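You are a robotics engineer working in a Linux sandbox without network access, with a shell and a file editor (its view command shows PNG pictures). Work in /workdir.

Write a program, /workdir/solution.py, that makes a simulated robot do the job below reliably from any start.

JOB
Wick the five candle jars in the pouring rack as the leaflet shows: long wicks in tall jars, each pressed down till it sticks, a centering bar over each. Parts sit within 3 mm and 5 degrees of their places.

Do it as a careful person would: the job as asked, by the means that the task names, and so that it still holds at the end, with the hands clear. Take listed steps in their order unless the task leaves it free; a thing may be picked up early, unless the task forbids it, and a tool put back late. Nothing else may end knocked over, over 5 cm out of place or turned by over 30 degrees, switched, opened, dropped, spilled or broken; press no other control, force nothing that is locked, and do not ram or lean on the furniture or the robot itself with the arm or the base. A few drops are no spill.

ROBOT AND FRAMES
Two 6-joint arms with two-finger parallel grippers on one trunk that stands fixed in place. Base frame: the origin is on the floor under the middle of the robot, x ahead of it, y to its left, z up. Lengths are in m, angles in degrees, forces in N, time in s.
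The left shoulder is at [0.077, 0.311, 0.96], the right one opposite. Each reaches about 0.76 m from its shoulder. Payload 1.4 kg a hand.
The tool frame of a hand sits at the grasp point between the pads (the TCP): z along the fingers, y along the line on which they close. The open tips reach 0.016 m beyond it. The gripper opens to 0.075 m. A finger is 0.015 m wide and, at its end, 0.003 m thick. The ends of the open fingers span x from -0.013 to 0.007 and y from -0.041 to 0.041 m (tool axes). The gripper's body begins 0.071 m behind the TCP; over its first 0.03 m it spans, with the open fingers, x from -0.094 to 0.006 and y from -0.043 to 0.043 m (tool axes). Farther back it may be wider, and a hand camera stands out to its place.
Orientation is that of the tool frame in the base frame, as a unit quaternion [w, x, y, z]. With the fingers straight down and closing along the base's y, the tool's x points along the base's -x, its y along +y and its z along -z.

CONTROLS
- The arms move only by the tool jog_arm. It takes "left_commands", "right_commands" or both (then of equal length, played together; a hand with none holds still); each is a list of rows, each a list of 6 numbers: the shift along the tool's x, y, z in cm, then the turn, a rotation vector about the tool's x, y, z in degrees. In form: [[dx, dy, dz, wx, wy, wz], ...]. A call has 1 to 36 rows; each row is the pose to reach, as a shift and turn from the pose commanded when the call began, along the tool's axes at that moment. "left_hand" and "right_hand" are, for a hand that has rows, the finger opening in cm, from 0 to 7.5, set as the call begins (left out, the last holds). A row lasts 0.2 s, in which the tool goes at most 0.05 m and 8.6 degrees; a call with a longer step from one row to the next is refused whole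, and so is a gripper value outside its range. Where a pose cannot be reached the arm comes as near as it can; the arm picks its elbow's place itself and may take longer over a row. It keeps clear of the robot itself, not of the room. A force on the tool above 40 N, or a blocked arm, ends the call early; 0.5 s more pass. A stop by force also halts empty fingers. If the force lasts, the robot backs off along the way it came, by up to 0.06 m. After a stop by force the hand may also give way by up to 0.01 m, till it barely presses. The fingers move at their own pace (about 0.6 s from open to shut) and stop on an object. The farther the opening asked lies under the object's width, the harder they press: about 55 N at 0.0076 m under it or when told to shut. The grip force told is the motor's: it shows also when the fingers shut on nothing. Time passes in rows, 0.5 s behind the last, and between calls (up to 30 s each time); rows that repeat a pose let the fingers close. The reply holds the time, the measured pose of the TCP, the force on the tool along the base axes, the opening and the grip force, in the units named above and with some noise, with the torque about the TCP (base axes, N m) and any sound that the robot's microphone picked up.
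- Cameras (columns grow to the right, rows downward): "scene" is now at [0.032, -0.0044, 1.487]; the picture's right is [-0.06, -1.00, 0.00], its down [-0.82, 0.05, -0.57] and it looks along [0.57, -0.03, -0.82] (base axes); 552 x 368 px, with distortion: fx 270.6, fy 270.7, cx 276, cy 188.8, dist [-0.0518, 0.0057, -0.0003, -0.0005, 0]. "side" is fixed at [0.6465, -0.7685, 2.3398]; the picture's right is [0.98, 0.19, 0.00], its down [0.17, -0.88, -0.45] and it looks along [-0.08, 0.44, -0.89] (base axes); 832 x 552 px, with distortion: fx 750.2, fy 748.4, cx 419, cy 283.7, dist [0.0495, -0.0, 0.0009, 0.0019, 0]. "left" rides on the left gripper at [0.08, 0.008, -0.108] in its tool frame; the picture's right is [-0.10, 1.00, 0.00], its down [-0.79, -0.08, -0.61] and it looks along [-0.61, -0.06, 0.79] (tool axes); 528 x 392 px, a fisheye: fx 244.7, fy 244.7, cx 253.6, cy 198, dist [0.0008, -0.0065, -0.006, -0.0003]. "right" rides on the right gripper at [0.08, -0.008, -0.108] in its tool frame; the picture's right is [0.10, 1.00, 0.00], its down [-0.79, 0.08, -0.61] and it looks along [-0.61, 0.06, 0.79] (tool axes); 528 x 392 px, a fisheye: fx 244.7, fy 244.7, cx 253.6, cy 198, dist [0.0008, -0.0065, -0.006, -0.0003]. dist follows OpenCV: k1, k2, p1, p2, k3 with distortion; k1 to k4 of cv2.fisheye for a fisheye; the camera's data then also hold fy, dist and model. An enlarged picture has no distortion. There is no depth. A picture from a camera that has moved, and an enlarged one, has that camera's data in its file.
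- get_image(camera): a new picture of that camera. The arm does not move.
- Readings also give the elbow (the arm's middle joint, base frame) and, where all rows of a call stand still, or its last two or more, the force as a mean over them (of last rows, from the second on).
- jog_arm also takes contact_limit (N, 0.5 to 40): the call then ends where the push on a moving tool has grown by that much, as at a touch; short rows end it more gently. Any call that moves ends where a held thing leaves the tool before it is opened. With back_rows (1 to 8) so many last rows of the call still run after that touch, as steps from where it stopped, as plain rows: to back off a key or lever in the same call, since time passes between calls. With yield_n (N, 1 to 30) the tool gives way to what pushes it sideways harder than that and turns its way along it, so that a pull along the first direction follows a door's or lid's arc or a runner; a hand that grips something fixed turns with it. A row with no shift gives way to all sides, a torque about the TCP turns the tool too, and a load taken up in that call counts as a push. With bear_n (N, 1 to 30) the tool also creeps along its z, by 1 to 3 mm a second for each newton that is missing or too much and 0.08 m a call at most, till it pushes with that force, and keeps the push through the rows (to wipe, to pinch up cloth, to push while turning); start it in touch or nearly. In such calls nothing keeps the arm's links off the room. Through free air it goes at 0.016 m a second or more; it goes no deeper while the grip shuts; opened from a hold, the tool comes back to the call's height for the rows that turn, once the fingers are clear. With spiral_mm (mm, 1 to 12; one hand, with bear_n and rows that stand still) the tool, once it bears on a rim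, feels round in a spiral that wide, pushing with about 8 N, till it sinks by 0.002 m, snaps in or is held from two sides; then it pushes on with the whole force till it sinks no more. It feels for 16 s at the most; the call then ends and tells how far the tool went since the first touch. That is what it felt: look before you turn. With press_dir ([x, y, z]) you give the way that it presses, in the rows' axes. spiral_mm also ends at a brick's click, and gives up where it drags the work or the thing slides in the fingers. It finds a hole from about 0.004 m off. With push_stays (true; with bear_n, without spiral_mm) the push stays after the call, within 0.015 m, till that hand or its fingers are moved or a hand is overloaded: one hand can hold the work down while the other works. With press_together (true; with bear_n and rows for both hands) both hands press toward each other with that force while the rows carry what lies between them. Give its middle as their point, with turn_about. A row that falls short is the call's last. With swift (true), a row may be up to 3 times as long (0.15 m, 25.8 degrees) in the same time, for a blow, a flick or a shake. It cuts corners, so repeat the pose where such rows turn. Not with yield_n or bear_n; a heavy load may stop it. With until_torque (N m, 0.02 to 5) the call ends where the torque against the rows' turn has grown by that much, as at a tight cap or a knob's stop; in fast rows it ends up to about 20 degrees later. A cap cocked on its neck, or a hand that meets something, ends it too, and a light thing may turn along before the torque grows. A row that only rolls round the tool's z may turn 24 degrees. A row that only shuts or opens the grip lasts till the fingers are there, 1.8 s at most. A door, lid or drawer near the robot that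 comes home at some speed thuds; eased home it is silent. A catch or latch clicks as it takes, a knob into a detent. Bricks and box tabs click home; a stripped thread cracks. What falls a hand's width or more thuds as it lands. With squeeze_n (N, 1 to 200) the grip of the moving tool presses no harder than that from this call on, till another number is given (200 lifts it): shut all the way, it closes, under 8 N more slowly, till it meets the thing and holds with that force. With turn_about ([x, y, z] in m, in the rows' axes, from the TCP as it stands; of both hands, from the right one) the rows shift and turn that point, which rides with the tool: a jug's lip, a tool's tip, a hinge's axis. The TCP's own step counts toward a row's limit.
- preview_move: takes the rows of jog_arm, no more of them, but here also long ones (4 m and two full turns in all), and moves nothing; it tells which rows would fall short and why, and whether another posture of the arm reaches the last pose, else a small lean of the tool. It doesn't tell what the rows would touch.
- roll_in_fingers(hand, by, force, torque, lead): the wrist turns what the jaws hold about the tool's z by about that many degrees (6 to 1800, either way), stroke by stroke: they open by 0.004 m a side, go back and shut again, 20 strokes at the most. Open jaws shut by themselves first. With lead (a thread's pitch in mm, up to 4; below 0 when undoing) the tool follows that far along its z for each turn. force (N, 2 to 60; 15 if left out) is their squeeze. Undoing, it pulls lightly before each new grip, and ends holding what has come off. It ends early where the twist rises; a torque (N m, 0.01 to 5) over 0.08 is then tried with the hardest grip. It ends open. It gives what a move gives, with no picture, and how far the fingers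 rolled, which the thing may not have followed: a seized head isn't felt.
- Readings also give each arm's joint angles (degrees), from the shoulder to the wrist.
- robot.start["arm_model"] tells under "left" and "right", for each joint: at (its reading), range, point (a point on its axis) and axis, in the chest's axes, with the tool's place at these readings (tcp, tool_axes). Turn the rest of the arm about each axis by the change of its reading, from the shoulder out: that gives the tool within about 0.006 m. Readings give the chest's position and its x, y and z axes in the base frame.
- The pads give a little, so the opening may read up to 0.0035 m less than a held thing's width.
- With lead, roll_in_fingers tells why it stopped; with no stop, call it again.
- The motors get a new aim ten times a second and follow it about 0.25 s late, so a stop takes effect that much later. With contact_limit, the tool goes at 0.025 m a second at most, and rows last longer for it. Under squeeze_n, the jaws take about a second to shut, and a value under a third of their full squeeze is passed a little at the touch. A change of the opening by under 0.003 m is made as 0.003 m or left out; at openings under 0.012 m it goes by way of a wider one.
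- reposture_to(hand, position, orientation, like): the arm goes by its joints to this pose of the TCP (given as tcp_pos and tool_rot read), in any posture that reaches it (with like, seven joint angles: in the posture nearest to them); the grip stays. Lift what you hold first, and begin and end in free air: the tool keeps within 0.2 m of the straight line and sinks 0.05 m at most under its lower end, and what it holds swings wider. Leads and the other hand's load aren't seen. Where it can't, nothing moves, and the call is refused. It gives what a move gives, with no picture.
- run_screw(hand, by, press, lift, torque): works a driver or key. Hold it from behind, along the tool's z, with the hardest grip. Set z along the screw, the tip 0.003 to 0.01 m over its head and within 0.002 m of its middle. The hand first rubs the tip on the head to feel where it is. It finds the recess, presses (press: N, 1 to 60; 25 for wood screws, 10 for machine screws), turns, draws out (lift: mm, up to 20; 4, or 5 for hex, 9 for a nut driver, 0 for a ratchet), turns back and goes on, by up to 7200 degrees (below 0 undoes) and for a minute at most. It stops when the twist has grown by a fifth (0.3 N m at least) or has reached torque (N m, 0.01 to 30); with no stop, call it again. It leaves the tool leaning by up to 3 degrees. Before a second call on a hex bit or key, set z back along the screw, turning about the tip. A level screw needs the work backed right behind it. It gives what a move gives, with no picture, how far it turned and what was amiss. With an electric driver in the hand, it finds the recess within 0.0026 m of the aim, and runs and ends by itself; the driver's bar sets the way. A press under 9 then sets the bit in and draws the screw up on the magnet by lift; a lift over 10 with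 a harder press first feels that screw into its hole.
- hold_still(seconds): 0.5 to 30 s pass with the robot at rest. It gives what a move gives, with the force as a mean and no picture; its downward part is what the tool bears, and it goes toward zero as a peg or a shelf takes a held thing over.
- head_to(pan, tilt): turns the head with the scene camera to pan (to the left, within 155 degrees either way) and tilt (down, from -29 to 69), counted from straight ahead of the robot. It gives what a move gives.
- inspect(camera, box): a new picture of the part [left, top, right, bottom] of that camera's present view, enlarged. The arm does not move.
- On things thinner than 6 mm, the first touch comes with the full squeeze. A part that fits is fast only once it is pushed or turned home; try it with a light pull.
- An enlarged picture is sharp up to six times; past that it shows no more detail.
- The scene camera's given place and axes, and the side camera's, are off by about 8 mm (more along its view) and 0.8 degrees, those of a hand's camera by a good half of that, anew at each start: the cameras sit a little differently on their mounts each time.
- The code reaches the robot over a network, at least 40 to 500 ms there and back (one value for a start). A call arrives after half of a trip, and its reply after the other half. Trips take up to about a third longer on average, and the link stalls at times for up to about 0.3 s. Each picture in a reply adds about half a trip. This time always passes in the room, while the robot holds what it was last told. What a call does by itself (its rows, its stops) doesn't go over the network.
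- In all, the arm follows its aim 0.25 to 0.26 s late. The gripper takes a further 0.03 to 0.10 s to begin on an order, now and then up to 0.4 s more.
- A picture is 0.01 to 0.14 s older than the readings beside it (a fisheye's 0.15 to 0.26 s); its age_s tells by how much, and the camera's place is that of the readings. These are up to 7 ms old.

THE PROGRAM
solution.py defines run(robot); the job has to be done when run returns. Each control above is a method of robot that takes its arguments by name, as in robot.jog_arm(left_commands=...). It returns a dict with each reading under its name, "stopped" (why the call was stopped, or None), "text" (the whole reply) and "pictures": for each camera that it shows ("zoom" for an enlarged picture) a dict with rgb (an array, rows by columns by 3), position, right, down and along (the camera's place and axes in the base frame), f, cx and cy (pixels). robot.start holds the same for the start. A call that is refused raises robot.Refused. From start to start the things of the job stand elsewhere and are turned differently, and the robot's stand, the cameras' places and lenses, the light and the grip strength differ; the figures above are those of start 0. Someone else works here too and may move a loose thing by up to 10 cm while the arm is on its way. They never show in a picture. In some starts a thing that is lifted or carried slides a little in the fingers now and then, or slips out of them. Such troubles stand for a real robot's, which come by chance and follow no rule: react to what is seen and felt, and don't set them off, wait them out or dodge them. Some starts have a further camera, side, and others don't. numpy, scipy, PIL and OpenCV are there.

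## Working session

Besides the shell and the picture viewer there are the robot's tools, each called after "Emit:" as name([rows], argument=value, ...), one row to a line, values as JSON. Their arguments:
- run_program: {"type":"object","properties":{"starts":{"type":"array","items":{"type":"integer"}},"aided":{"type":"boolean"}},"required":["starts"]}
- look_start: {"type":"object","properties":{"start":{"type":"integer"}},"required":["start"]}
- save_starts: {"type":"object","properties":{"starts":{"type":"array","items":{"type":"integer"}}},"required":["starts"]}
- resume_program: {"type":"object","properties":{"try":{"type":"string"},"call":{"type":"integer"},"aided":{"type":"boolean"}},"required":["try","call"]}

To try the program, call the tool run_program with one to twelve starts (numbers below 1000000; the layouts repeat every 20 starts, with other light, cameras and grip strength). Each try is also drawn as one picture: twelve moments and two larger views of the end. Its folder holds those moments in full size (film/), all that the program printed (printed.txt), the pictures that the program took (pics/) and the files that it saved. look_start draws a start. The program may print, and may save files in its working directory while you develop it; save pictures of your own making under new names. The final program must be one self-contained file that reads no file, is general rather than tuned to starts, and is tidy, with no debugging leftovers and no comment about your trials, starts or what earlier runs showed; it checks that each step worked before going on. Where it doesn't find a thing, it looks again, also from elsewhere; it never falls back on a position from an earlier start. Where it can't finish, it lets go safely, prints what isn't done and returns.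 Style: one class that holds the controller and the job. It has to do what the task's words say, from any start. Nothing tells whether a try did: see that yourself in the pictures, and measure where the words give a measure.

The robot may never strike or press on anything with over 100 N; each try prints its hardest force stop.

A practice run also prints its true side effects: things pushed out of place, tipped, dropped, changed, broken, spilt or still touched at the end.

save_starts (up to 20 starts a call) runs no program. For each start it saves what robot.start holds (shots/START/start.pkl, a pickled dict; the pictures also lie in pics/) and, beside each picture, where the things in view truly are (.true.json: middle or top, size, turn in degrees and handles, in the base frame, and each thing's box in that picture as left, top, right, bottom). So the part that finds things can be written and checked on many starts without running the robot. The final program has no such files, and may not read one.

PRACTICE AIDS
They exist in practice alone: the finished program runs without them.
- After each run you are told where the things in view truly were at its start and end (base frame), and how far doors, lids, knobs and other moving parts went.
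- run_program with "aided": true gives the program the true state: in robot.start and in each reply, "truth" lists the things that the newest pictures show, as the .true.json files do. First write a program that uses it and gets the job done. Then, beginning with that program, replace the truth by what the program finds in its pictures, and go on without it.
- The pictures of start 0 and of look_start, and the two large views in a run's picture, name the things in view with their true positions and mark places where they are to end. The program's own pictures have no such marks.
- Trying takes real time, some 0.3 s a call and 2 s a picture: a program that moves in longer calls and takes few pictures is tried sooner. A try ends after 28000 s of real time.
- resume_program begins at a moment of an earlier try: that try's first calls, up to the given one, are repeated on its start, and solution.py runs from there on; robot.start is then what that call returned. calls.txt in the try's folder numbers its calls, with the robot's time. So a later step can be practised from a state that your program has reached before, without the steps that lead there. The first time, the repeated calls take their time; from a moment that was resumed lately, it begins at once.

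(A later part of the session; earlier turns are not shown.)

```bash
cd /workdir && cat src/g_plan.py src/h_handle.py
```

```text
    # ------------------------------------------------------------ planning

    def rate_holds(self, hand, part, pose, tools, opening, rise, obstacles):
        """For each grip: the cost of holding the part with it at `pose`, and the tool's pose."""
        options = (pose @ symmetries(part))[None] @ tools[:, None]
        flat = options.reshape(-1, 4, 4)
        cost = np.full(len(flat), np.inf)
        index = np.nonzero(flat[:, 2, 2] < -np.cos(75 * DEG))[0]
        room = np.minimum(self.joints_for(hand, flat[index])[1],
                          self.joints_for(hand, shifted(flat[index], UP * rise))[1])
        index, room = index[room > 2 * DEG], room[room > 2 * DEG]
        corners = hand_corners(opening)
        above, around = self.room_gaps(carry(flat[index], corners), pose[0, 3])
        tips = corners[:, 2] > 0
        gap = np.minimum(above[:, ~tips].min(1), around.min(1))
        fine = (above[:, tips].min(1) > 1.2 * MM) & (gap > 3 * MM)
        index, room = index[fine], room[fine]
        gap = np.minimum(gap[fine], hand_gaps(flat[index], opening, obstacles, 0.016))
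        lean = np.arccos(-flat[index, 2, 2].clip(-1, 1))
        cost[index] = np.where(gap > 2.5 * MM, 0, np.inf) + (
            2 * np.maximum(1 - room / (12 * DEG), 0) ** 2 + 5 * np.maximum(1 - gap / 0.016, 0) ** 3
            + (lean / (50 * DEG)) ** 2)
        for side, tool in self.mishaps:
            change = np.abs(flat - tool)[:, :3]
            cost += 1.5 * (side == hand) * (change[..., :3].max((1, 2)) < 0.4) * (change[..., 3].max(1) < 0.03)
        cost = cost.reshape(options.shape[:2])
        best = cost.argmin(1)
        return cost.min(1), options[np.arange(len(best)), best]

    def holds(self, part, pose, rise):
        """For each hand and kind of grip, the costs and tool poses of `rate_holds`."""
        obstacles = self.obstacles(but=[part])
        return {(hand, number): self.rate_holds(hand, part, pose, way.tools, way.width + OPEN_BY,
                                                rise, obstacles)
                for hand in HANDS for number, way in enumerate(part.grips)}

    @staticmethod
    def best_move(part, first, second):
        """The cheapest way to take a part with one of the first holds to one of the second."""
        (hand, number), total = min(((key, first[key][0] + second[key][0] + part.grips[key[1]].cost)
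                                     for key in first), key=lambda option: option[1].min())
        best = total.argmin()
        return SimpleNamespace(part=part, cost=total[best], hand=hand, width=part.grips[number].width,
                               tool=first[hand, number][1][best], stop=None)

    def free_spots(self, part, count):
        """Places on the board with room to put a part down, the handiest first."""
        grid = np.array(list(itertools.product(np.linspace(-1, 1, 12), np.linspace(-1, 1, 30), [0])))
        spots = carry(self.where(self.board), grid * (np.r_[BOARD_HALF, 0] - 0.04))
        others = self.obstacles(but=[part, self.board])
        room = cKDTree(others[:, :2]).query(spots[:, :2])[0] - np.abs(part.skin[:, :2]).max()
        reach = np.max([np.linalg.norm((spots - arm.points[0])[:, :2], axis=1)
                        for arm in self.arms.values()], axis=0)
        score = np.minimum(room, 0.045) - 0.25 * np.maximum(reach - 0.45, 0)
        chosen = []
        for spot in spots[np.argsort(-score)][room[np.argsort(-score)] > 0.012]:
            if len(chosen) < count and all(np.linalg.norm(spot - other) > 0.045 for other in chosen):
                chosen.append(spot)
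        return chosen

    def laid_down(self, part, attitude):
        """Poses in which a part could be put down on the board, turned as `attitude`."""
        upright = attitude[2, 2] > 0.999
        yaws = [0] if upright and part.round else np.arange(0, 180 if upright else 360, 22.5) * DEG
        return [resting(part, turn(UP * yaw) @ attitude, spot) for spot in self.free_spots(part, 5) for yaw in yaws]

    def plan_stop(self, part, there=None):
        """The cheapest move of a part to a free place on the board, on its way to one of the holds `there`.

        It is put down upright, or on its side if it lies upside down.
        """
        here, moves = self.holds(part, self.where(part), PICK_RISE), []
        for stop in self.laid_down(part, turn([np.pi / 2 * (tilt_of(self.where(part)) > 135 * DEG), 0, 0])):
            halfway = self.holds(part, stop, PICK_RISE)
            move = self.best_move(part, here, halfway)
            move.cost += STOP_COST + (min(self.best_move(part, halfway, there).cost, 12) if there else 0)
            move.stop = stop
            moves.append(move)
        return min(moves, key=lambda move: move.cost)

    def plan_move(self, kind, station):
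        """The next move that brings a part to a station: straight there, or to the board first.

        If there is none, the move takes the nearest other part out of the way.
        """
        goal, rise = self.place_of(kind, station), self.way_in(kind, station) + 0.02
        parts = self.spares(kind, station)
        parts = [part for part in parts if self.has_entered(part, station)] or parts
        ends = [self.holds(part, goal, rise) for part in parts]
        moves = [self.best_move(part, self.holds(part, self.where(part), PICK_RISE), there)
                 for part, there in zip(parts, ends)]

        def doubt(move):
            return move.cost + 20 * max(0.62 - move.part.belief, 0)

        reachable = any(np.isfinite(cost).any() for cost, _ in ends[0].values())
        for part, there in zip(parts, ends):
            if reachable and min(move.cost for move in moves) > STOP_COST + 1 + 2 * (len(moves) > len(parts)):
                moves.append(self.plan_stop(part, there))
        best = min(moves, key=doubt)
        if np.isfinite(best.cost):
            return best
        place = (self.where(best.part) if reachable else goal)[:3, 3]
        for part in sorted(self.loose_parts(), key=lambda part: np.linalg.norm(self.where(part)[:3, 3] - place))[:3]:
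            if part is not best.part and np.isfinite((move := self.plan_stop(part)).cost):
                return move
        raise RuntimeError(f"no hand can bring a {best.part.name} to its place")

    def spares(self, kind, station):
        """The loose parts that would do for a station."""
        return [part for part in self.loose_parts() if part.name == name_of(kind, LEAFLET_ORDER[station])]

    @staticmethod
    def seat(kind, station):
        """Where a part of this kind belongs, in the frame of the rack."""
        height = {"jar": 0, "wick": RECESS_FLOOR, "bar": JAR_HEIGHT[LEAFLET_ORDER[station]] - BAR_UNDERSIDE}
        return level_frame(ring_seat(station) + UP * (RACK_PLATE + height[kind]), np.pi / 2)

    @staticmethod
    def way_in(kind, station):
        """How far a part goes down from where it first meets its seat."""
        size = LEAFLET_ORDER[station]
        return {"jar": RING_TOP - RACK_PLATE, "wick": JAR_HEIGHT[size] - RECESS_FLOOR,
                "bar": WICK_HEIGHT[size] + RECESS_FLOOR - JAR_HEIGHT[size]}[kind]

    def place_of(self, kind, station, rise=0.0):
        """The world pose of a part that is `rise` above its seat, going by what carries it."""
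        pose, placed = shifted(self.where(self.rack) @ self.seat(kind, station), UP * rise), self.stations[station]
        if kind == "wick":
            pose[:2, 3] = self.where(placed["jar"])[:2, 3]
        if kind == "bar":
            wick = self.where(placed["wick"])
            along = min(pose[2, 3] + BAR_UNDERSIDE - wick[2, 3], placed["wick"].height)
            pose[:2, 3] = carry(wick, UP * along)[:2]
        return pose

    def seat_error(self, part, station):
        """How far a part is shifted, and turned, from its place at a station."""
        seat = self.where(self.rack) @ self.seat(part.kind, station)
        return extent(twist_between(seat @ nearest_spin(part, inverse(seat) @ self.where(part)), self.where(part)))

    def has_entered(self, part, station):
        """Whether a part is so near its place at a station that it needn't be lifted again."""
        return all(self.seat_error(part, station) < (6 * MM, 25 * DEG if part.kind == "bar" else 6 * DEG))

    # ------------------------------------------------------------ handling

    def pick(self, move):
        """Grip a part as planned. Returns False if it is not quite as the plan took it to be."""
        hand, part, arm = move.hand, move.part, self.arms[move.hand]
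        planned, name = self.where(part), part.name
        hold, up = inverse(planned) @ move.tool, way_out(move.tool)
        self.attempt = (hand, move.tool)
        self.set_opening(hand, move.width + OPEN_BY)
        self.travel(hand, shifted(move.tool, up * PICK_RISE))
        for rise, within in ((PICK_RISE / 2, 1.5 * MM), (0, 1.2 * MM), (0, 0.8 * MM)):
            first = rise > 0
            view = self.check_length(hand, part) if first and part.kind == "wick" else self.look(hand, self.outline_of(part))
            found = self.track(view, part, wide=True)
            if found is False:
                self.lose(part)
                raise RuntimeError(f"the {part.name} is not where it was")
            if found is None and first:
                raise RuntimeError(f"the {part.name} can't be seen from the {hand} hand")
            if part.name != name or any(extent(twist_between(planned, self.where(part))) > (8 * MM, 5 * DEG)):
                self.back_off(hand)
                return False
            self.align(hand, shifted(self.where(part) @ hold, up * rise), within, 3 * MM if first else 1.5 * within)
        self.set_opening(hand, 0, squeeze_n=40)
        if not max(move.width - 4 * MM, 0.6 * MM) < arm.opening < move.width + 2 * MM:
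            self.set_opening(hand, move.width + OPEN_BY)
            raise RuntimeError(f"the fingers missed the {part.name}")
        self.attach(part, hand)
        self.loosen(part, np.repeat([0.7 * MM, 1.5 * DEG], 3))
        arm.holding, arm.held_width = part, arm.opening
        return True

    def lift(self, hand):
        """Raise the held part clear of what stands close by, and see how it sits in the hand."""
        arm = self.arms[hand]
        skin, others = self.outline_of(arm.holding), self.obstacles()
        near = cKDTree(skin[:, :2]).query(others[:, :2])[0] < 0.02
        rise = max(0.025, others[near, 2].max(initial=0) - skin[:, 2].min() + 0.015)
        arm.trim[2] = 0
        self.steer(hand, self.within_reach(hand, shifted(self.where(hand)[None], UP * rise))[0], pace=0.008)
        self.observe(hand, [arm.holding], wide=True)

    def release(self, hand):
        """Take the load off the hand, open it and draw it away."""
        arm = self.arms[hand]
        part, tool = arm.holding, self.where(hand)
        self.attach(part, None)
        self.loosen(part, np.repeat([0.7 * MM, 1.0 * DEG], 3))
        arm.holding = None
        self.steer(hand, tool, push=0.4)
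        self.set_opening(hand, arm.held_width + OPEN_BY + MM)
        self.back_off(hand)

    def tool_for(self, hand, pose, rise):
        """The best tool pose in which a hand can bring what it holds to `pose`, and its cost."""
        arm = self.arms[hand]
        cost, tools = self.rate_holds(hand, arm.holding, pose, inverse(arm.holding.pose)[None],
                                      arm.held_width + OPEN_BY, rise, self.obstacles())
        return cost[0], tools[0]

    def new_task(self, hand, seat, supports=()):
        """The task of lowering the held part onto `supports`; `seat` gives its pose at a height above them."""
        part = self.arms[hand].holding
        task = SimpleNamespace(hand=hand, part=part, seat=seat, supports=list(supports), eyes=[hand],
                               spin=nearest_spin(part, inverse(seat(0)) @ self.where(part)))
        task.rise = self.risen(task)
        return task

    def aim(self, task, rise):
        return task.seat(rise) @ task.spin @ inverse(task.part.pose)

    def risen(self, task):
        return self.where(task.part)[2, 3] - task.seat(0)[2, 3]

    def watch(self, task):
        """Look at the part and at what is to carry it, with each camera that sees them."""
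        things = task.supports + [task.part]
        points = np.vstack([carry(task.seat(0), RING_ZONE) if thing is self.rack else self.outline_of(thing)
                            for thing in things])
        found = [self.observe(eye, things, points, wide=True) for eye in task.eyes]
        for thing, results in zip(things, zip(*found)):
            if False in results and True not in results:
                if thing is task.part and thing.parent is None:
                    self.lose(thing)
                raise RuntimeError(f"the {thing.name} is not as it should be")

    def bring(self, task, rise):
        """Carry the held part to `rise` above its seat; again, if it has slid in the fingers."""
        hand = task.hand
        for _ in range(3):
            cost, tool = self.tool_for(hand, task.seat(0), rise)
            if not np.isfinite(cost):
                break
            self.attempt = (hand, tool)
            task.spin, task.rise = inverse(task.seat(0)) @ tool @ task.part.pose, rise
            self.travel(hand, self.aim(task, rise))
            self.watch(task)
            if all(extent(twist_between(self.where(hand), self.aim(task, rise))) < (0.012, 5 * DEG)):
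                return
        raise RuntimeError(f"the {task.part.name} can't be put down as it is held")

    def sink(self, task, target, step, within):
        """Lower the held part till it is `target` above its seat. Returns False if it is stopped before.

        The soft arm moves evenly only one way, so it is never raised here, only steered sideways.
        """
        moved_at, last = task.rise, self.risen(task)
        while (risen := self.risen(task)) > target + 0.7 * MM:
            if risen < last - 0.7 * MM:
                moved_at, last = task.rise, risen
            if task.rise < min(moved_at - 0.008, risen - 0.007):
                return False
            task.rise -= np.clip(risen - target, MM, step)
            for _ in range(3):
                self.steer(task.hand, self.aim(task, task.rise), pace=0.005, rest=1)
                miss = twist_between(self.where(task.part), task.seat(task.rise) @ task.spin)
                self.trim_by(task.hand, miss, [0.45, 0.45, 0, 0.3, 0.3, 0.3])
                if np.linalg.norm(miss[:2]) < within:
                    break
        return True

    def touch_down(self, task):
        """Lower the held part till it rests."""
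        self.sink(task, -0.015, 0.004, 4 * MM)

    def put_down(self, hand, pose):
        """Put the held part on the board."""
        task = self.new_task(hand, lambda rise: shifted(pose, UP * rise))
        self.bring(task, 0.02)
        self.touch_down(task)
        self.release(hand)
        self.watch(task)
        self.rest_on_bench(task.part)

    def post_watch(self, task, height):
        """Have the free hand look from the side at the part as it comes `height` above its seat."""
        hand, middle = OTHER[task.hand], task.seat(height)[:3, 3]
        radius = JAR_RADIUS + 0.002 if task.part.kind == "jar" else 0.004
        points = np.vstack([circle_edge(radius, z, 8, middle=middle)[:, :3] for z in (0.002, 0.008, 0.014)])
        tools = self.vantages(hand, points.mean(0), (0.27, 0.33, 0.4), (20, 35, 50, 60))
        if len(tools):
            busy = [self.aim(task, rise) for rise in (0, max(height + 0.02, PICK_RISE))]
            tools = tools[self.gap_to_other_arm(hand, tools, busy) > 0.035]
        if len(tools):
            hidden, eyes = self.screens(), (tools @ self.arms[hand].mount)[:, :3, 3]
            aside = unit(np.cross(UP, middle - self.camera(task.hand)[0][:3, 3]))
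            scores = (np.abs(unit(middle - eyes) @ aside) - 1.5 * np.linalg.norm(middle - eyes, axis=1)
                      - 2 * np.array([hidden(eye, points).mean() for eye in eyes]))
            for tool in tools[np.argsort(-scores)[:8]]:
                legs = self.plan_path(hand, tool)
                if legs and self.gap_to_other_arm(hand, sum(legs, [])[::3]).min() > 0.02:
                    self.run_legs(hand, legs)
                    self.set_opening(hand, 0.075)
                    task.eyes.insert(0, hand)
                    self.watch(task)
                    return

    def bear_down(self, task, forces):
        """Press the held part down with each of the forces in turn, till it snaps in; then let up."""
        hand, arm, tool = task.hand, self.arms[task.hand], self.aim(task, 0)
        way = [nudged(self.command_for(hand, tool, 0.5), arm.trim)]
        self.follow(hand, between(arm.command, way[0], 0.007, 2 * DEG))
        task.rise = 0
        for force in forces:
            rows = between(way[-1], nudged(self.command_for(hand, tool, force), arm.trim), 0.007, 2 * DEG)
            way += rows
            if self.jog(hand, rows + rows[-1:] * 2):
                self.check_grip(hand)
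                return
            if "snap" in self.reply["text"] or self.risen(task) < -0.02:
                break
        self.follow(hand, way[::-2] + way[:1])

    def sticks(self, task, station):
        """Pull lightly at the held wick, and tell whether its jar comes along."""
        hand, arm, jar, tool = task.hand, self.arms[task.hand], self.stations[station]["jar"], self.aim(task, 0)
        for pull in np.arange(0.4, 40, 0.4):
            self.steer(hand, tool, -pull, rest=1)
            if self.risen(task) > 4 * MM:
                break
        if pull > 6:            # after a stop by force, the arm's command was not where it was taken to be
            arm.command = self.command_for(hand, self.where(hand), -jar.weight - 0.5)
        self.loosen(jar, [0.7 * MM, 0.7 * MM, 4 * MM, DEG, DEG, 0])
        self.watch(task)
        task.rise = self.risen(task)
        stuck = self.where(jar)[2, 3] - self.place_of("jar", station)[2, 3] > task.rise / 2
        self.touch_down(task)
        self.loosen(jar, [0.7 * MM, 0.7 * MM, 10 * MM, DEG, DEG, 0])
        self.register(jar, station)
        return stuck

    def insert(self, hand, station):
        """Put the held part in its place at a station."""
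        part, placed = self.arms[hand].holding, self.stations[station]
        kind, depth = part.kind, self.way_in(part.kind, station)
        mouth = JAR_FLOOR - RECESS_FLOOR if kind == "wick" else depth      # where the way gets narrow
        task = self.new_task(hand, lambda rise: self.place_of(kind, station, rise), placed.values() or [self.rack])
        if not self.has_entered(part, station):
            self.lift(hand)
            self.doubted = station
            self.bring(task, depth + 0.018)
        self.post_watch(task, depth)
        for attempt in range(4):
            if self.sink(task, mouth + 0.007, 0.01, 1.5 * MM):
                self.watch(task)
                if self.sink(task, mouth - 0.005, 1.5 * MM, 0.6 * MM):
                    self.touch_down(task)
            if kind == "bar" and self.risen(task) < depth / 2:
                mouth = BAR_UNDERSIDE       # it is on the wick: only its feet can still catch
            if kind == "wick" and self.risen(task) < 6 * MM:
                self.bear_down(task, PRESS_FORCES)
                if self.sticks(task, station):
                    break
            elif kind != "wick":
                if 1.2 * MM < self.risen(task) and mouth < 0.015:
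                    self.bear_down(task, [2.5 + 1.5 * attempt])
                if self.risen(task) < 2 * MM:
                    break
            task.rise = max(mouth, self.risen(task)) + 0.018
            self.steer(hand, self.aim(task, task.rise), pace=0.006)
        else:
            raise RuntimeError(f"the {part.name} doesn't go into its place")
        self.release(hand)
        self.loosen(self.rack, [0.3 * MM, 0.3 * MM, 0, 0, 0, 0.1 * DEG])
        self.watch(task)
        if not self.sits_well(part, station):
            raise RuntimeError(f"the {part.name} doesn't sit well")
        self.register(part, station)
        self.doubted = None

    def sits_well(self, part, station):
        return all(self.seat_error(part, station) < (2.5 * MM, 3.5 * DEG))

    def register(self, part, station):
        """Note that a part is in its place, where it can hardly move any more."""
        placed = self.stations[station]
        support, seat = self.rack, self.seat(part.kind, station)
        if part.kind == "wick":
            support, seat = placed["jar"], frame(UP * RECESS_FLOOR)
        aside, tilt, part.play = {"jar": (0.35 * MM, 0.15 * DEG, (MM, 1.5 * DEG)),
                                  "wick": (0.35 * MM, 0.7 * DEG, (0.3 * MM, 0.7 * DEG)),
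                                  "bar": (1.5 * MM, 0.7 * DEG, NUDGE)}[part.kind]
        self.attach(part, support)
        self.constrain(part, support, seat @ nearest_spin(part, inverse(seat) @ part.pose),
                       [aside, aside, 0.3 * MM, tilt, tilt, 10])
        placed[part.kind] = part
```

```bash
cd /workdir && cat src/i_job.py dev/log.py dev/mk.sh dev/res.sh dev/edit.py dev/vw.py dev/t15.py
```

```text
    # ------------------------------------------------------------ the job

    def fill(self, kind, station):
        """Bring a part to its place at a station, by way of the board where it needs another grip."""
        for _ in range(6):
            if not self.spares(kind, station):
                return
            move = self.plan_move(kind, station)
            if self.pick(move):
                if move.stop is None:
                    self.insert(move.hand, station)
                    print(f"the {move.part.name} is in place at ring {station + 1}")
                    return
                self.lift(move.hand)
                self.put_down(move.hand, move.stop)
        raise RuntimeError(f"no {kind} got to ring {station + 1}")

    def empty_hand(self, hand):
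        """Leave a held part in the seat that it has entered, or else put it on the board."""
        part = self.arms[hand].holding
        if not any(self.has_entered(part, station) for station in range(5)):
            self.lift(hand)
            for attitude in (np.eye(3), self.where(part)[:3, :3]):
                cost, pose = min(((self.tool_for(hand, pose, 0.02)[0], pose) for pose in self.laid_down(part, attitude)),
                                 key=lambda option: option[0])
                if np.isfinite(cost) and self.failures["put down"] < 3:
                    self.failures["put down"] += 1
                    self.put_down(hand, pose)
                    self.failures["put down"] = 0
                    return
            pose = resting(part, self.where(part)[:3, :3], np.array([*self.where(part)[:2, 3], BOARD]))
            self.touch_down(self.new_task(hand, lambda rise: shifted(pose, UP * rise)))
        self.failures["put down"] = 0
        self.release(hand)

    def trace_fall(self):
        """See whether a part that slipped over its station has dropped into it; else it is lost."""
        part, self.fallen = self.fallen, None
        for station, placed in enumerate(self.stations):
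            if len(placed) == KINDS.index(part.kind):
                seat, pose = self.place_of(part.kind, station), self.where(part)
                if np.linalg.norm((seat - pose)[:2, 3]) < 0.025:
                    self.add_part(part, seat @ level_frame((0, 0, 0), yaw_of(inverse(seat) @ pose)),
                                  [4 * MM, 4 * MM, 3 * MM, 7 * DEG, 7 * DEG, 7 * DEG])
                    if self.confirm([part], 2)[0]:
                        return
        self.lose(part)

    def check_station(self, station):
        """Look whether all at a station is still in its place; what isn't has to be done again."""
        placed = self.stations[station]
        things = [self.rack, *placed.values()]
        found = self.confirm(things, 1)
        if not found[0]:
            self.find_rack()
            found = self.confirm(things, 1)
        fine = True
        for part, there in zip(things[1:], found[1:]):
            covered = part.kind != "bar" and "bar" in placed and found[-1]
            fine = fine and (there or covered) and self.sits_well(part, station)
            if not fine:
                print(f"the {part.name} at ring {station + 1} is out of place")
                self.attach(placed.pop(part.kind), None)
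                part.play = NUDGE
                if not there:
                    self.lose(part)
        return fine

    def put_right(self):
        """After a mishap: empty the hands, and find out where everything is."""
        for hand in HANDS:
            if self.arms[hand].holding is not None:
                self.empty_hand(hand)
        if self.attempt is not None:
            hand, self.attempt = self.attempt[0], None
            self.back_off(hand)
        if self.fallen is not None:
            self.trace_fall()
        if self.doubted is not None:
            self.check_station(self.doubted)
            self.doubted = None
        self.search()

    def next_step(self):
        """The kind and station of the next part to place, or None."""
        for (number, kind), station in itertools.product(enumerate(KINDS), STATION_ORDER):
            if (len(self.stations[station]) == number and self.failures[kind, station] < PATIENCE
                    and self.spares(kind, station)):
                return kind, station
        return None

    def work(self):
        """Take step after step, till all is in place and checked or nothing more can be done."""
        surveyed = False
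        while self.failures[None] < 2 * PATIENCE:
            step = None
            try:
                if not surveyed:
                    self.survey()
                    surveyed = True
                self.put_right()
                step = self.next_step()
                if step is not None:
                    self.fill(*step)
                    self.attempt = None
                elif all([self.check_station(station) for station in range(5)]):
                    return
                else:
                    self.failures[None] += 2
            except (RuntimeError, ValueError, self.robot.Refused) as error:
                self.note_failure(step, error, 1 if surveyed else 5)

    def note_failure(self, step, error, weight):
        print(error)
        self.failures[step] += weight
        if self.attempt is not None:
            self.mishaps.append(self.attempt)

    def finish(self):
        """Let go, clear the hands, and tell what isn't done."""
        for hand, _ in itertools.product(HANDS, range(4)):
            try:
                if self.arms[hand].holding is not None:
                    self.empty_hand(hand)
                self.park(hand)
            except (RuntimeError, ValueError, self.robot.Refused) as error:
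                print(error)
        undone = [f"{kind} at ring {station + 1}" for kind in KINDS
                  for station, placed in enumerate(self.stations) if kind not in placed]
        print("Not done: " + ", ".join(undone) if undone else "All five jars are wicked and have their bars.")


def run(robot):
    wicker = CandleWicker(robot)
    wicker.work()
    wicker.finish()

# ---- dev logging
import pickle, time, builtins, traceback, os
np.set_printoptions(precision=2,suppress=True,linewidth=220)
_out=open('out.txt','w');_t0=time.time();_n=[0,0];os.makedirs('views',exist_ok=True);os.makedirs('ck',exist_ok=True);_cur=[None,[]]
def log(*a): builtins.print(*a,file=_out,flush=True)
def print(*a): log('PRINT',*a);builtins.print(*a)
def f1(v):return '('+' '.join(f'{x:.1f}' for x in v)+')'
def pstr(T): return f"{f1(T[:3,3]*1000)} t{tilt_of(T)/DEG:.1f} y{yaw_of(T)/DEG:.1f}"
def tstr(T):
    x=-T[:3,0];return f"{f1(T[:3,3]*1000)} head{np.arctan2(T[0,1]*-1,T[1,1])/DEG:.0f} lean{np.arcsin(T[2,0])/DEG:.0f} side{np.arcsin(T[2,1])/DEG:.0f}"
def _flush():
    v,fits=_cur
    if v is not None:
        p=dict(v.picture);p['rgb']=cv2.imencode('.jpg',p['rgb'],[1,96,cv2.IMWRITE_JPEG_SAMPLING_FACTOR,cv2.IMWRITE_JPEG_SAMPLING_FACTOR_444])[1]
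        pickle.dump(dict(pic=p,hand=v.hand,fits=fits,snap=v.snap,note=getattr(v,'note',None)),open(f'views/{v.n:04d}.pkl','wb'))
    _cur[:]=[None,[]]
def slim(f):return SimpleNamespace(pose=f.pose,camera=f.camera,points=f.points.astype(np.float32),support=f.support.astype(np.float32),quality=f.quality)
def wrap(name):
    def deco(f):
        old=getattr(CandleWicker,name);setattr(CandleWicker,name,lambda s,*a,**k:f(old,s,*a,**k))
    return deco
def snap(s):
    return dict(state=s.state.copy(),cov=s.covariance.astype(np.float32),parts=[(p.kind,p.size,p.pose,(p.parent if p.parent is None or isinstance(p.parent,str) else ([i for i,q in enumerate(s.parts) if q is p.parent]+[None])[0]),p.states,False,p.play) for p in s.parts],arms={h:(a.reading,a.opening) for h,a in s.arms.items()})
@wrap('new_view')
def _(old,s,hand,picture):
    _flush();v=old(s,hand,picture);_n[1]+=1;v.n=_n[1];v.snap=snap(s);_cur[0]=v;log(f"    view {v.n} {hand} f{picture['f']:.0f} grain {v.grain:.3f} call {s.robot.n}");return v
@wrap('track')
def _(old,s,view,part,*a,**k):
    T=s.where(part);rec=[];m=s.match
    def mm(*x):
        f=m(*x);rec.append(f);return f
    s.match=mm
    try:r=old(s,view,part,*a,**k)
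    finally:del s.match
    d=twist_between(T,s.where(part))
    for f in rec:
        if f is not None and view is _cur[0]:_cur[1].append((part.kind,part.size,slim(f)))
    if r is not None or part.parent is not None or a or k:log(f"      {part.name}: {r}",' '.join('-' if f is None else f'q{f.quality:.2f}/s{f.strain:.0f}/v{f.share:.2f}' for f in rec),'d',f1(d[:3]*1000),f1(d[3:]/DEG),'now',pstr(s.where(part)))
    return r
@wrap('jog')
def _(old,s,hand,commands,**k):
    r=old(s,hand,commands,**k);a=s.arms[hand];d=twist_between(commands[-1],a.reading);R=s.reply
    log(f"    jog {hand} n{len(commands)} {k or ''} t{R['clock']:.0f} at",f1(s.where(hand)[:3,3]*1000),'lag',f1(d[:3]*1000),f1(d[3:]/DEG),'F',f1(R[hand+'_contact_force']),'w',R[hand+'_width'],'STOPPED '+r if r else '')
    extra=[l for l in R['text'].split('\n') if l.strip() and not l.startswith(('clock','left','right','chest','head'))]
    if extra:log('       TEXT',' | '.join(extra)[:400])
    return r
@wrap('steer')
def _(old,s,hand,tool,*a,**k):
    r=old(s,hand,tool,*a,**k);d=twist_between(tool,s.where(hand));log('      err',f1(d[:3]*1000),f1(d[3:]/DEG),'push',*a[:1],'trim',f1(s.arms[hand].trim[:3]*1000));return r
def _short(x):
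    if isinstance(x,(str,int,bool,np.bool_)):return str(x)
    if isinstance(x,float):return f'{x:.4f}'
    if isinstance(x,np.ndarray) and x.shape==(4,4):return tstr(x) if x[2,2]<-.1 else pstr(x)
    if hasattr(x,'eyes'):return x.part.name+f' rise {x.rise*1000:.1f}'
    return getattr(x,'name','')
for _name in('travel','park','pick','release','put_down','insert','post_watch','study_rack','lift','bring','sink','bear_down','sticks','check_station','lose','register','trace_fall','empty_hand','confirm','fill','spot_rack','find_board','check_length','calibrate_camera','back_off'):
    def _mk(name):
        @wrap(name)
        def _(old,s,*a,**k):
            log(('' if name in('fill','check_station') else '  ')+name.upper(),*map(_short,a),f'[{time.time()-_t0:.0f}s t{s.reply["clock"]:.0f}]');r=old(s,*a,**k)
            if name in('sink','sticks'):log('  ->',name,r,f'risen {s.risen(a[0])*1000:.1f}')
            elif name in('pick','check_station','confirm','calibrate_camera'):log('  ->',name,r)
            elif name=='spot_rack':log('  ->',name,r,r and pstr(s.where(s.rack)))
            elif name=='find_board':log('  ->',name,r,r and pstr(s.where(s.board)))
            return r
    _mk(_name)
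@wrap('plan_move')
def _(old,s,*a):
    t=time.time();m=old(s,*a);log(f'  PLAN {m.hand} {m.part.name} at',pstr(s.where(m.part)),f'cost {m.cost:.1f} width {m.width*1000:.0f} tool',tstr(m.tool),'stop '+pstr(m.stop) if m.stop is not None else '',f'{time.time()-t:.0f}s');return m
@wrap('sits_well')
def _(old,s,part,station):
    r=old(s,part,station);log('  SITS',part.name,station,r,s.seat_error(part,station)/[MM,DEG]);return r
@wrap('note_failure')
def _(old,s,step,error,*a):
    log('FAILURE',step,repr(error),' < '.join(f'{f.name}:{f.lineno}' for f in traceback.extract_tb(error.__traceback__)[::-1] if f.name not in('_','<lambda>')));return old(s,step,error,*a)
def arms_report(s):
    for h in HANDS:x=s.state[s.arms[h].states];log(h,x[:10]/DEG,x[10:13]/MM,x[13:16]/DEG,x[TIP]/MM,x[MOUNT]*np.repeat([1000,57.3],3))
class Proxy:
    def __init__(s,r):s._r=r;s.start=r.start;s.Refused=r.Refused;s.n=0
    def __getattr__(s,k):
        f=getattr(s._r,k)
        def g(*a,**kw):
            s.n+=1;r=f(*a,**kw)
            if r.get('truth') and r.get('pictures'):
                s.truth=r['truth'];pickle.dump((s.n,r['truth']),open('truth.pkl','ab'))
            return r
        return g
def checkpoint(s,tag,**extra):
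    r=s.robot;s.robot=None;rep=s.reply;s.reply={k:v for k,v in rep.items() if k not in('pictures','truth')}
    pickle.dump((s.__dict__,extra,r.n),open(f'ck/{tag}.pkl','wb'));s.robot=r;s.reply=rep;log('CHECKPOINT',tag,'call',r.n)
def restore(robot,path):
    d,extra,n=pickle.load(open(path,'rb'));s=CandleWicker(robot);s.__dict__.update(d);s.robot=Proxy(robot);s.robot.n=n;return s,extra
@wrap('put_right')
def _(old,s):
    checkpoint(s,str(s.robot.n));return old(s)
@wrap('survey')
def _(old,s):
    if getattr(s,'resumed',False):return
    old(s);arms_report(s)
    for p in s.parts:log(p.name,pstr(s.where(p)),f"{getattr(p,'belief',0):.2f}")
    checkpoint(s,'survey')
@wrap('search_patch')
def _(old,s,middle,models,effort):
    log('  SEARCH_PATCH',f1(middle*1000),[m.name for m in models],effort,f'[{time.time()-_t0:.0f}s]');return old(s,middle,models,effort)
@wrap('look_over')
def _(old,s,hand,middle,*a):
    v=old(s,hand,middle,*a);log('  look_over',hand,f1(middle*1000),'none' if v is None else '')
    if v is not None:v.note=middle
    return v
@wrap('enter')
def _(old,s,hand,fit,belief):
    p=old(s,hand,fit,belief);log('    ENTER',p.name,f'{belief:.2f}',pstr(s.where(p)));_cur[1].append((p.kind,p.size,slim(fit)));return p
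@wrap('absorb')
def _(old,s,hand,item,fit):
    if isinstance(item,str):log('    fingers',f'q{fit.quality:.2f}');_cur[1].append(('fingers',None,slim(fit)))
    return old(s,hand,item,fit)
def go(s):
    try:s.work()
    except Exception: log('CRASH',traceback.format_exc());builtins.print(traceback.format_exc())
    try:s.finish()
    except Exception: log('CRASH',traceback.format_exc());builtins.print(traceback.format_exc())
    _flush();arms_report(s);log('END',dict(s.failures),f'[{time.time()-_t0:.0f}s t{s.reply["clock"]:.0f} calls {s.robot.n}]')
def run(robot):
    pickle.dump(robot.start,open('start.pkl','wb'));go(CandleWicker(Proxy(robot)))
#!/bin/bash
# builds main.py from src; solution.py = main.py + optional dev hook
cd /workdir; cat src/[a-z]_*.py > main.py; if [ -n "$1" ]; then cat main.py "$@" > solution.py; fi
if [ -n "$1" ]; then python3 dev/names.py solution.py; fi
#!/bin/bash
# dev/res.sh RUN CALL [hooks]: solution.py that resumes from a checkpoint
cd /workdir; R=$1; C=$2; shift; shift
cat > /tmp/res_hook.py <<EOT
def run(robot):
    import shutil;shutil.copy('/workdir/runs/$R/start.pkl','start.pkl')
    s,_=restore(robot,'/workdir/runs/$R/ck/$C.pkl');s.resumed=True;go(s)
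EOT
bash dev/mk.sh dev/log.py /tmp/res_hook.py "$@"
def sub(p,a,b,n=1):
    p='/workdir/src/'+p;s=open(p).read();assert s.count(a)==n,(p,a,s.count(a));open(p,'w').write(s.replace(a,b))
def span(p,a,b,new):
    p='/workdir/src/'+p;s=open(p).read();assert s.count(a)==1,(p,a,s.count(a));i=s.index(a);j=s.index(b,i+1) if b else len(s);open(p,'w').write(s[:i]+new+s[j:])
import sys;sys.path[:0]=['dev','.']
from t1 import *
def load(run,n):
    d=pickle.load(open(f'runs/{run}/views/{n:04d}.pkl','rb'));d['pic']['rgb']=cv2.imdecode(d['pic']['rgb'],1);return d
if __name__=='__main__':
    run=sys.argv[1];ims=[];raw='raw' in sys.argv
    for n in [int(a) for a in sys.argv[2:] if a!='raw']:
        d=load(run,n);im=overlay(SimpleNamespace(picture=d['pic']),[] if raw else [f for _,_,f in d['fits']],1.5)
        cv2.putText(im,f"{n} {d['hand']}",(5,25),0,.9,(255,255,0),2);ims.append(im)
    c=min(len(ims),3);k=600 if len(ims)>2 else 790;sheet(ims,'v/a.png',c,k,k)
import copy
_cache={}
def blank(run):
    if run not in _cache:_cache[run]=CandleWicker(SimpleNamespace(start=pickle.load(open(f'runs/{run}/start.pkl','rb'))))
    w=copy.copy(_cache[run]);w.parts=[];w.arms={h:copy.copy(a) for h,a in w.arms.items()};w.stations=[{} for _ in range(5)];w.looked_at=[];return w
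def rebuild(run,n):
    d=load(run,n)
    w=blank(run);sn=d['snap'];w.state=sn['state'];w.covariance=sn['cov'].astype(float)
    for k,sz,pose,par,sts,*x in sn['parts']:
        if (k,sz) not in _cache:_cache[k,sz]=new_part(k,sz)
        p=copy.copy(_cache[k,sz]);p.pose,p.parent,p.states=pose,par,sts;p.lost=False;p.play=NUDGE;w.parts.append(p)
        if x:p.lost,p.play=x
        if k in('rack','board'):setattr(w,k,p)
    for p in w.parts:
        if isinstance(p.parent,int):p.parent=w.parts[p.parent]
    for h in HANDS:w.arms[h].reading,w.arms[h].opening=sn['arms'][h]
    return w,w.new_view(d['hand'],d['pic']),d
from vw import *
run='014_start11';ims=[]
for n in map(int,sys.argv[1:]):
    w,v,d=rebuild(run,n);w.parts=[p for p in w.parts if p.kind!='wick' or p.parent is not None or (tilt_of(p.pose)<.03 and p.pose[2,3]>.746)];w.claim_edges(v,w.parts);t0=time.time()
    fits=w.guesses(v,w.models['wick'][0],d['note'],1)
    print(n,f'{time.time()-t0:.0f}s')
    for f in sorted(fits,key=lambda f:-merit(v,f)):
        c=carry(f.pose,UP*.037);dist=min(np.linalg.norm(c[:2]-t) for t in([.332,.009],[.264,.088]))
        print('   ',c*1000,f't{tilt_of(f.pose)/DEG:.0f} q{f.quality:.2f} m{merit(v,f):.2f} s{f.strain:.0f} sh{f.share:.2f} col{colour_error(v,f):.2f}','<<<' if dist<.02 else '')
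    ims.append(overlay(v,fits,1.5))
sheet(ims,'v/a.png',2,900,900)
```

```bash
cd /workdir && grep -nE '^(FILL|FAILURE|PRINT|END|  PLAN|  SITS|  LOSE|CHECKPOINT)' runs/014_start0/out.txt | cut -c1-220 | head -120
```

```text
219:CHECKPOINT survey call 79
220:CHECKPOINT 79 call 79
259:  LOSE short jar [357s t242]
299:FILL jar 0 [409s t260]
300:  PLAN right short jar at (457.3 190.8 746.5) t4.4 y39.4 cost 2.4 width 50 tool (454.3 189.9 786.7) head40 lean-41 side-2  0s
456:  SITS short jar 0 True [0.55 0.31]
458:PRINT the short jar is in place at ring 1
459:CHECKPOINT 180 call 180
460:FILL jar 2 [678s t370]
461:  PLAN left short jar at (539.6 370.3 737.3) t4.5 y-176.9 cost 1.8 width 50 tool (539.6 367.8 778.1) head78 lean-35 side1  0s
692:  SITS short jar 2 True [0.75 0.03]
694:PRINT the short jar is in place at ring 3
695:CHECKPOINT 287 call 287
696:FILL jar 4 [1084s t517]
697:  PLAN left short jar at (571.2 285.0 750.2) t0.1 y158.0 cost 1.5 width 50 tool (571.7 284.1 789.7) head113 lean35 side0  0s
816:  SITS short jar 4 True [0.53 0.16]
818:PRINT the short jar is in place at ring 5
819:CHECKPOINT 340 call 340
820:FILL jar 1 [1220s t586]
821:  PLAN right tall jar at (317.2 155.2 750.6) t22.3 y-1.4 cost 0.1 width 50 tool (300.5 155.5 803.5) head179 lean12 side-0  0s
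976:  SITS tall jar 1 True [0.66 0.49]
978:PRINT the tall jar is in place at ring 2
979:CHECKPOINT 412 call 412
980:FILL jar 3 [1451s t688]
981:  PLAN left tall jar at (675.6 286.4 743.7) t19.7 y-179.5 cost 2.1 width 50 tool (687.5 286.5 793.2) head0 lean-40 side0  0s
1123:  SITS tall jar 3 True [1.18 0.14]
1125:PRINT the tall jar is in place at ring 4
1126:CHECKPOINT 476 call 476
1127:FILL wick 0 [1689s t772]
1128:  PLAN right short wick at (328.1 -74.9 733.8) t9.2 y-166.6 cost 0.1 width 3 tool (341.0 -73.7 801.1) head149 lean4 side7  2s
1136:  LOSE short wick [1707s t788]
1137:FAILURE ('wick', 0) RuntimeError('the short wick is not where it was') pick:1748 < fill:1987 < work:2082
1138:PRINT the short wick is not where it was
1139:CHECKPOINT 480 call 480
1143:FILL wick 0 [1711s t793]
1144:  PLAN right short wick at (403.3 5.5 749.9) t0.1 y99.4 cost 0.1 width 3 tool (401.0 7.1 818.4) head-36 lean10 side0  1s
1347:  SITS short wick 0 True [0.99 0.24]
1349:PRINT the short wick is in place at ring 1
1350:CHECKPOINT 577 call 577
1351:FILL wick 2 [2112s t922]
1352:  PLAN right short wick at (403.9 60.9 750.6) t0.2 y-111.9 cost 0.5 width 3 tool (404.8 60.5 819.6) head158 lean25 side0  1s
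1554:  SITS short wick 2 True [1.69 0.08]
1556:PRINT the short wick is in place at ring 3
1557:CHECKPOINT 673 call 673
1558:FILL wick 4 [2541s t1060]
1559:  PLAN left short wick at (404.9 115.8 749.9) t0.1 y-107.6 cost 1.1 width 3 tool (399.1 116.1 814.9) head-3 lean-35 side0  0s
1744:  SITS short wick 4 True [1.66 0.24]
1746:PRINT the short wick is in place at ring 5
1747:CHECKPOINT 758 call 758
1748:FILL wick 1 [2946s t1186]
1749:  PLAN right tall wick at (401.7 -104.7 750.1) t0.2 y-164.1 cost 0.2 width 3 tool (403.9 -105.7 836.9) head151 lean15 side0  1s
1957:  SITS tall wick 1 True [0.69 0.55]
1959:PRINT the tall wick is in place at ring 2
1960:CHECKPOINT 854 call 854
1961:FILL wick 3 [3412s t1310]
1962:  PLAN left tall wick at (402.5 -49.5 750.1) t0.1 y-153.1 cost 1.4 width 3 tool (405.7 -44.5 832.6) head-123 lean-40 side0  0s
2214:  SITS tall wick 3 True [1.09 0.03]
2216:PRINT the tall wick is in place at ring 4
2217:CHECKPOINT 958 call 958
2218:FILL bar 0 [3855s t1458]
2219:  PLAN right bar at (464.3 -387.3 750.1) t0.0 y160.8 cost 1.1 width 66 tool (465.0 -385.4 769.1) head-109 lean0 side0  1s
2394:  SITS bar 0 True [0.32 0.37]
2396:PRINT the bar is in place at ring 1
2397:CHECKPOINT 1015 call 1015
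2398:FILL bar 2 [3957s t1541]
2399:  PLAN right bar at (583.8 -368.3 749.9) t0.1 y126.8 cost 2.4 width 66 tool (578.0 -372.7 769.1) head37 lean-30 side-0  0s
2587:  SITS bar 2 True [0.46 0.43]
2589:PRINT the bar is in place at ring 3
2590:CHECKPOINT 1074 call 1074
2591:FILL bar 4 [4051s t1615]
2592:  PLAN left bar at (338.6 73.9 749.6) t0.0 y68.8 cost 4.3 width 16 tool (341.5 81.4 768.1) head-111 lean-35 side0  4s
2778:  SITS bar 4 True [1.36 0.3 ]
2780:PRINT the bar is in place at ring 5
2781:CHECKPOINT 1132 call 1132
2782:FILL bar 1 [4153s t1698]
2783:  PLAN right bar at (354.9 -282.8 750.0) t0.1 y23.6 cost 2.3 width 66 tool (356.6 -286.8 770.8) head114 lean-15 side0  0s
2958:  SITS bar 1 True [1.35 0.48]
2960:PRINT the bar is in place at ring 2
2961:CHECKPOINT 1187 call 1187
2962:FILL bar 3 [4255s t1773]
2963:  PLAN right bar at (344.7 -358.6 750.1) t0.1 y141.2 cost 5.5 width 16 tool (335.8 -351.4 768.0) head-39 lean-50 side-0  4s
2989:  LOSE bar [4272s t1793]
2990:FAILURE ('bar', 3) RuntimeError('the bar is not where it was') pick:1748 < fill:1987 < work:2082
2991:PRINT the bar is not where it was
2992:CHECKPOINT 1197 call 1197
3010:FILL bar 3 [4296s t1803]
3011:  PLAN right bar at (346.7 -358.5 750.0) t0.1 y141.0 cost 6.0 width 16 tool (345.1 -357.3 769.0) head-39 lean-0 side0 stop (377.3 2.2 750.0) t0.0 y0.0 4s
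3050:FAILURE ('bar', 3) RuntimeError("the bar can't be put down as it is held") bring:1831 < put_down:1860 < fill:1993 < work:2082
3051:PRINT the bar can't be put down as it is held
3052:CHECKPOINT 1216 call 1216
3127:FILL bar 3 [4370s t1862]
3128:  PLAN right bar at (341.9 -357.5 749.2) t0.6 y141.5 cost 6.8 width 16 tool (343.9 -359.0 768.1) head-38 lean26 side-0 stop (377.3 2.2 750.0) t0.0 y112.5 4s
3252:  PLAN left bar at (379.7 2.8 748.7) t5.2 y113.0 cost 3.7 width 16 tool (376.4 8.9 770.0) head-67 lean-30 side2  4s
3434:  SITS bar 3 True [0.85 0.53]
3436:PRINT the bar is in place at ring 4
3437:CHECKPOINT 1337 call 1337
3450:  SITS short jar 0 True [0.7  0.12]
3451:  SITS short wick 0 True [0.99 0.05]
3452:  SITS bar 0 True [0.88 0.48]
3466:  SITS tall jar 1 True [0.54 0.06]
3467:  SITS tall wick 1 True [0.98 0.11]
3468:  SITS bar 1 True [1.26 0.17]
3482:  SITS short jar 2 True [0.31 0.06]
3483:  SITS short wick 2 True [1.31 0.1 ]
3484:  SITS bar 2 True [0.9  0.49]
3502:  SITS tall jar 3 True [0.18 0.22]
3503:  SITS tall wick 3 True [1.94 0.16]
3504:  SITS bar 3 True [0.61 0.62]
3518:  SITS short jar 4 True [0.89 0.1 ]
3519:  SITS short wick 4 True [1.79 0.29]
3520:  SITS bar 4 True [1.65 0.2 ]
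3536:PRINT All five jars are wicked and have their bars.
3539:END {('wick', 0): 1, ('bar', 3): 2, 'put down': 0} [4665s t2044 calls 1351]
```

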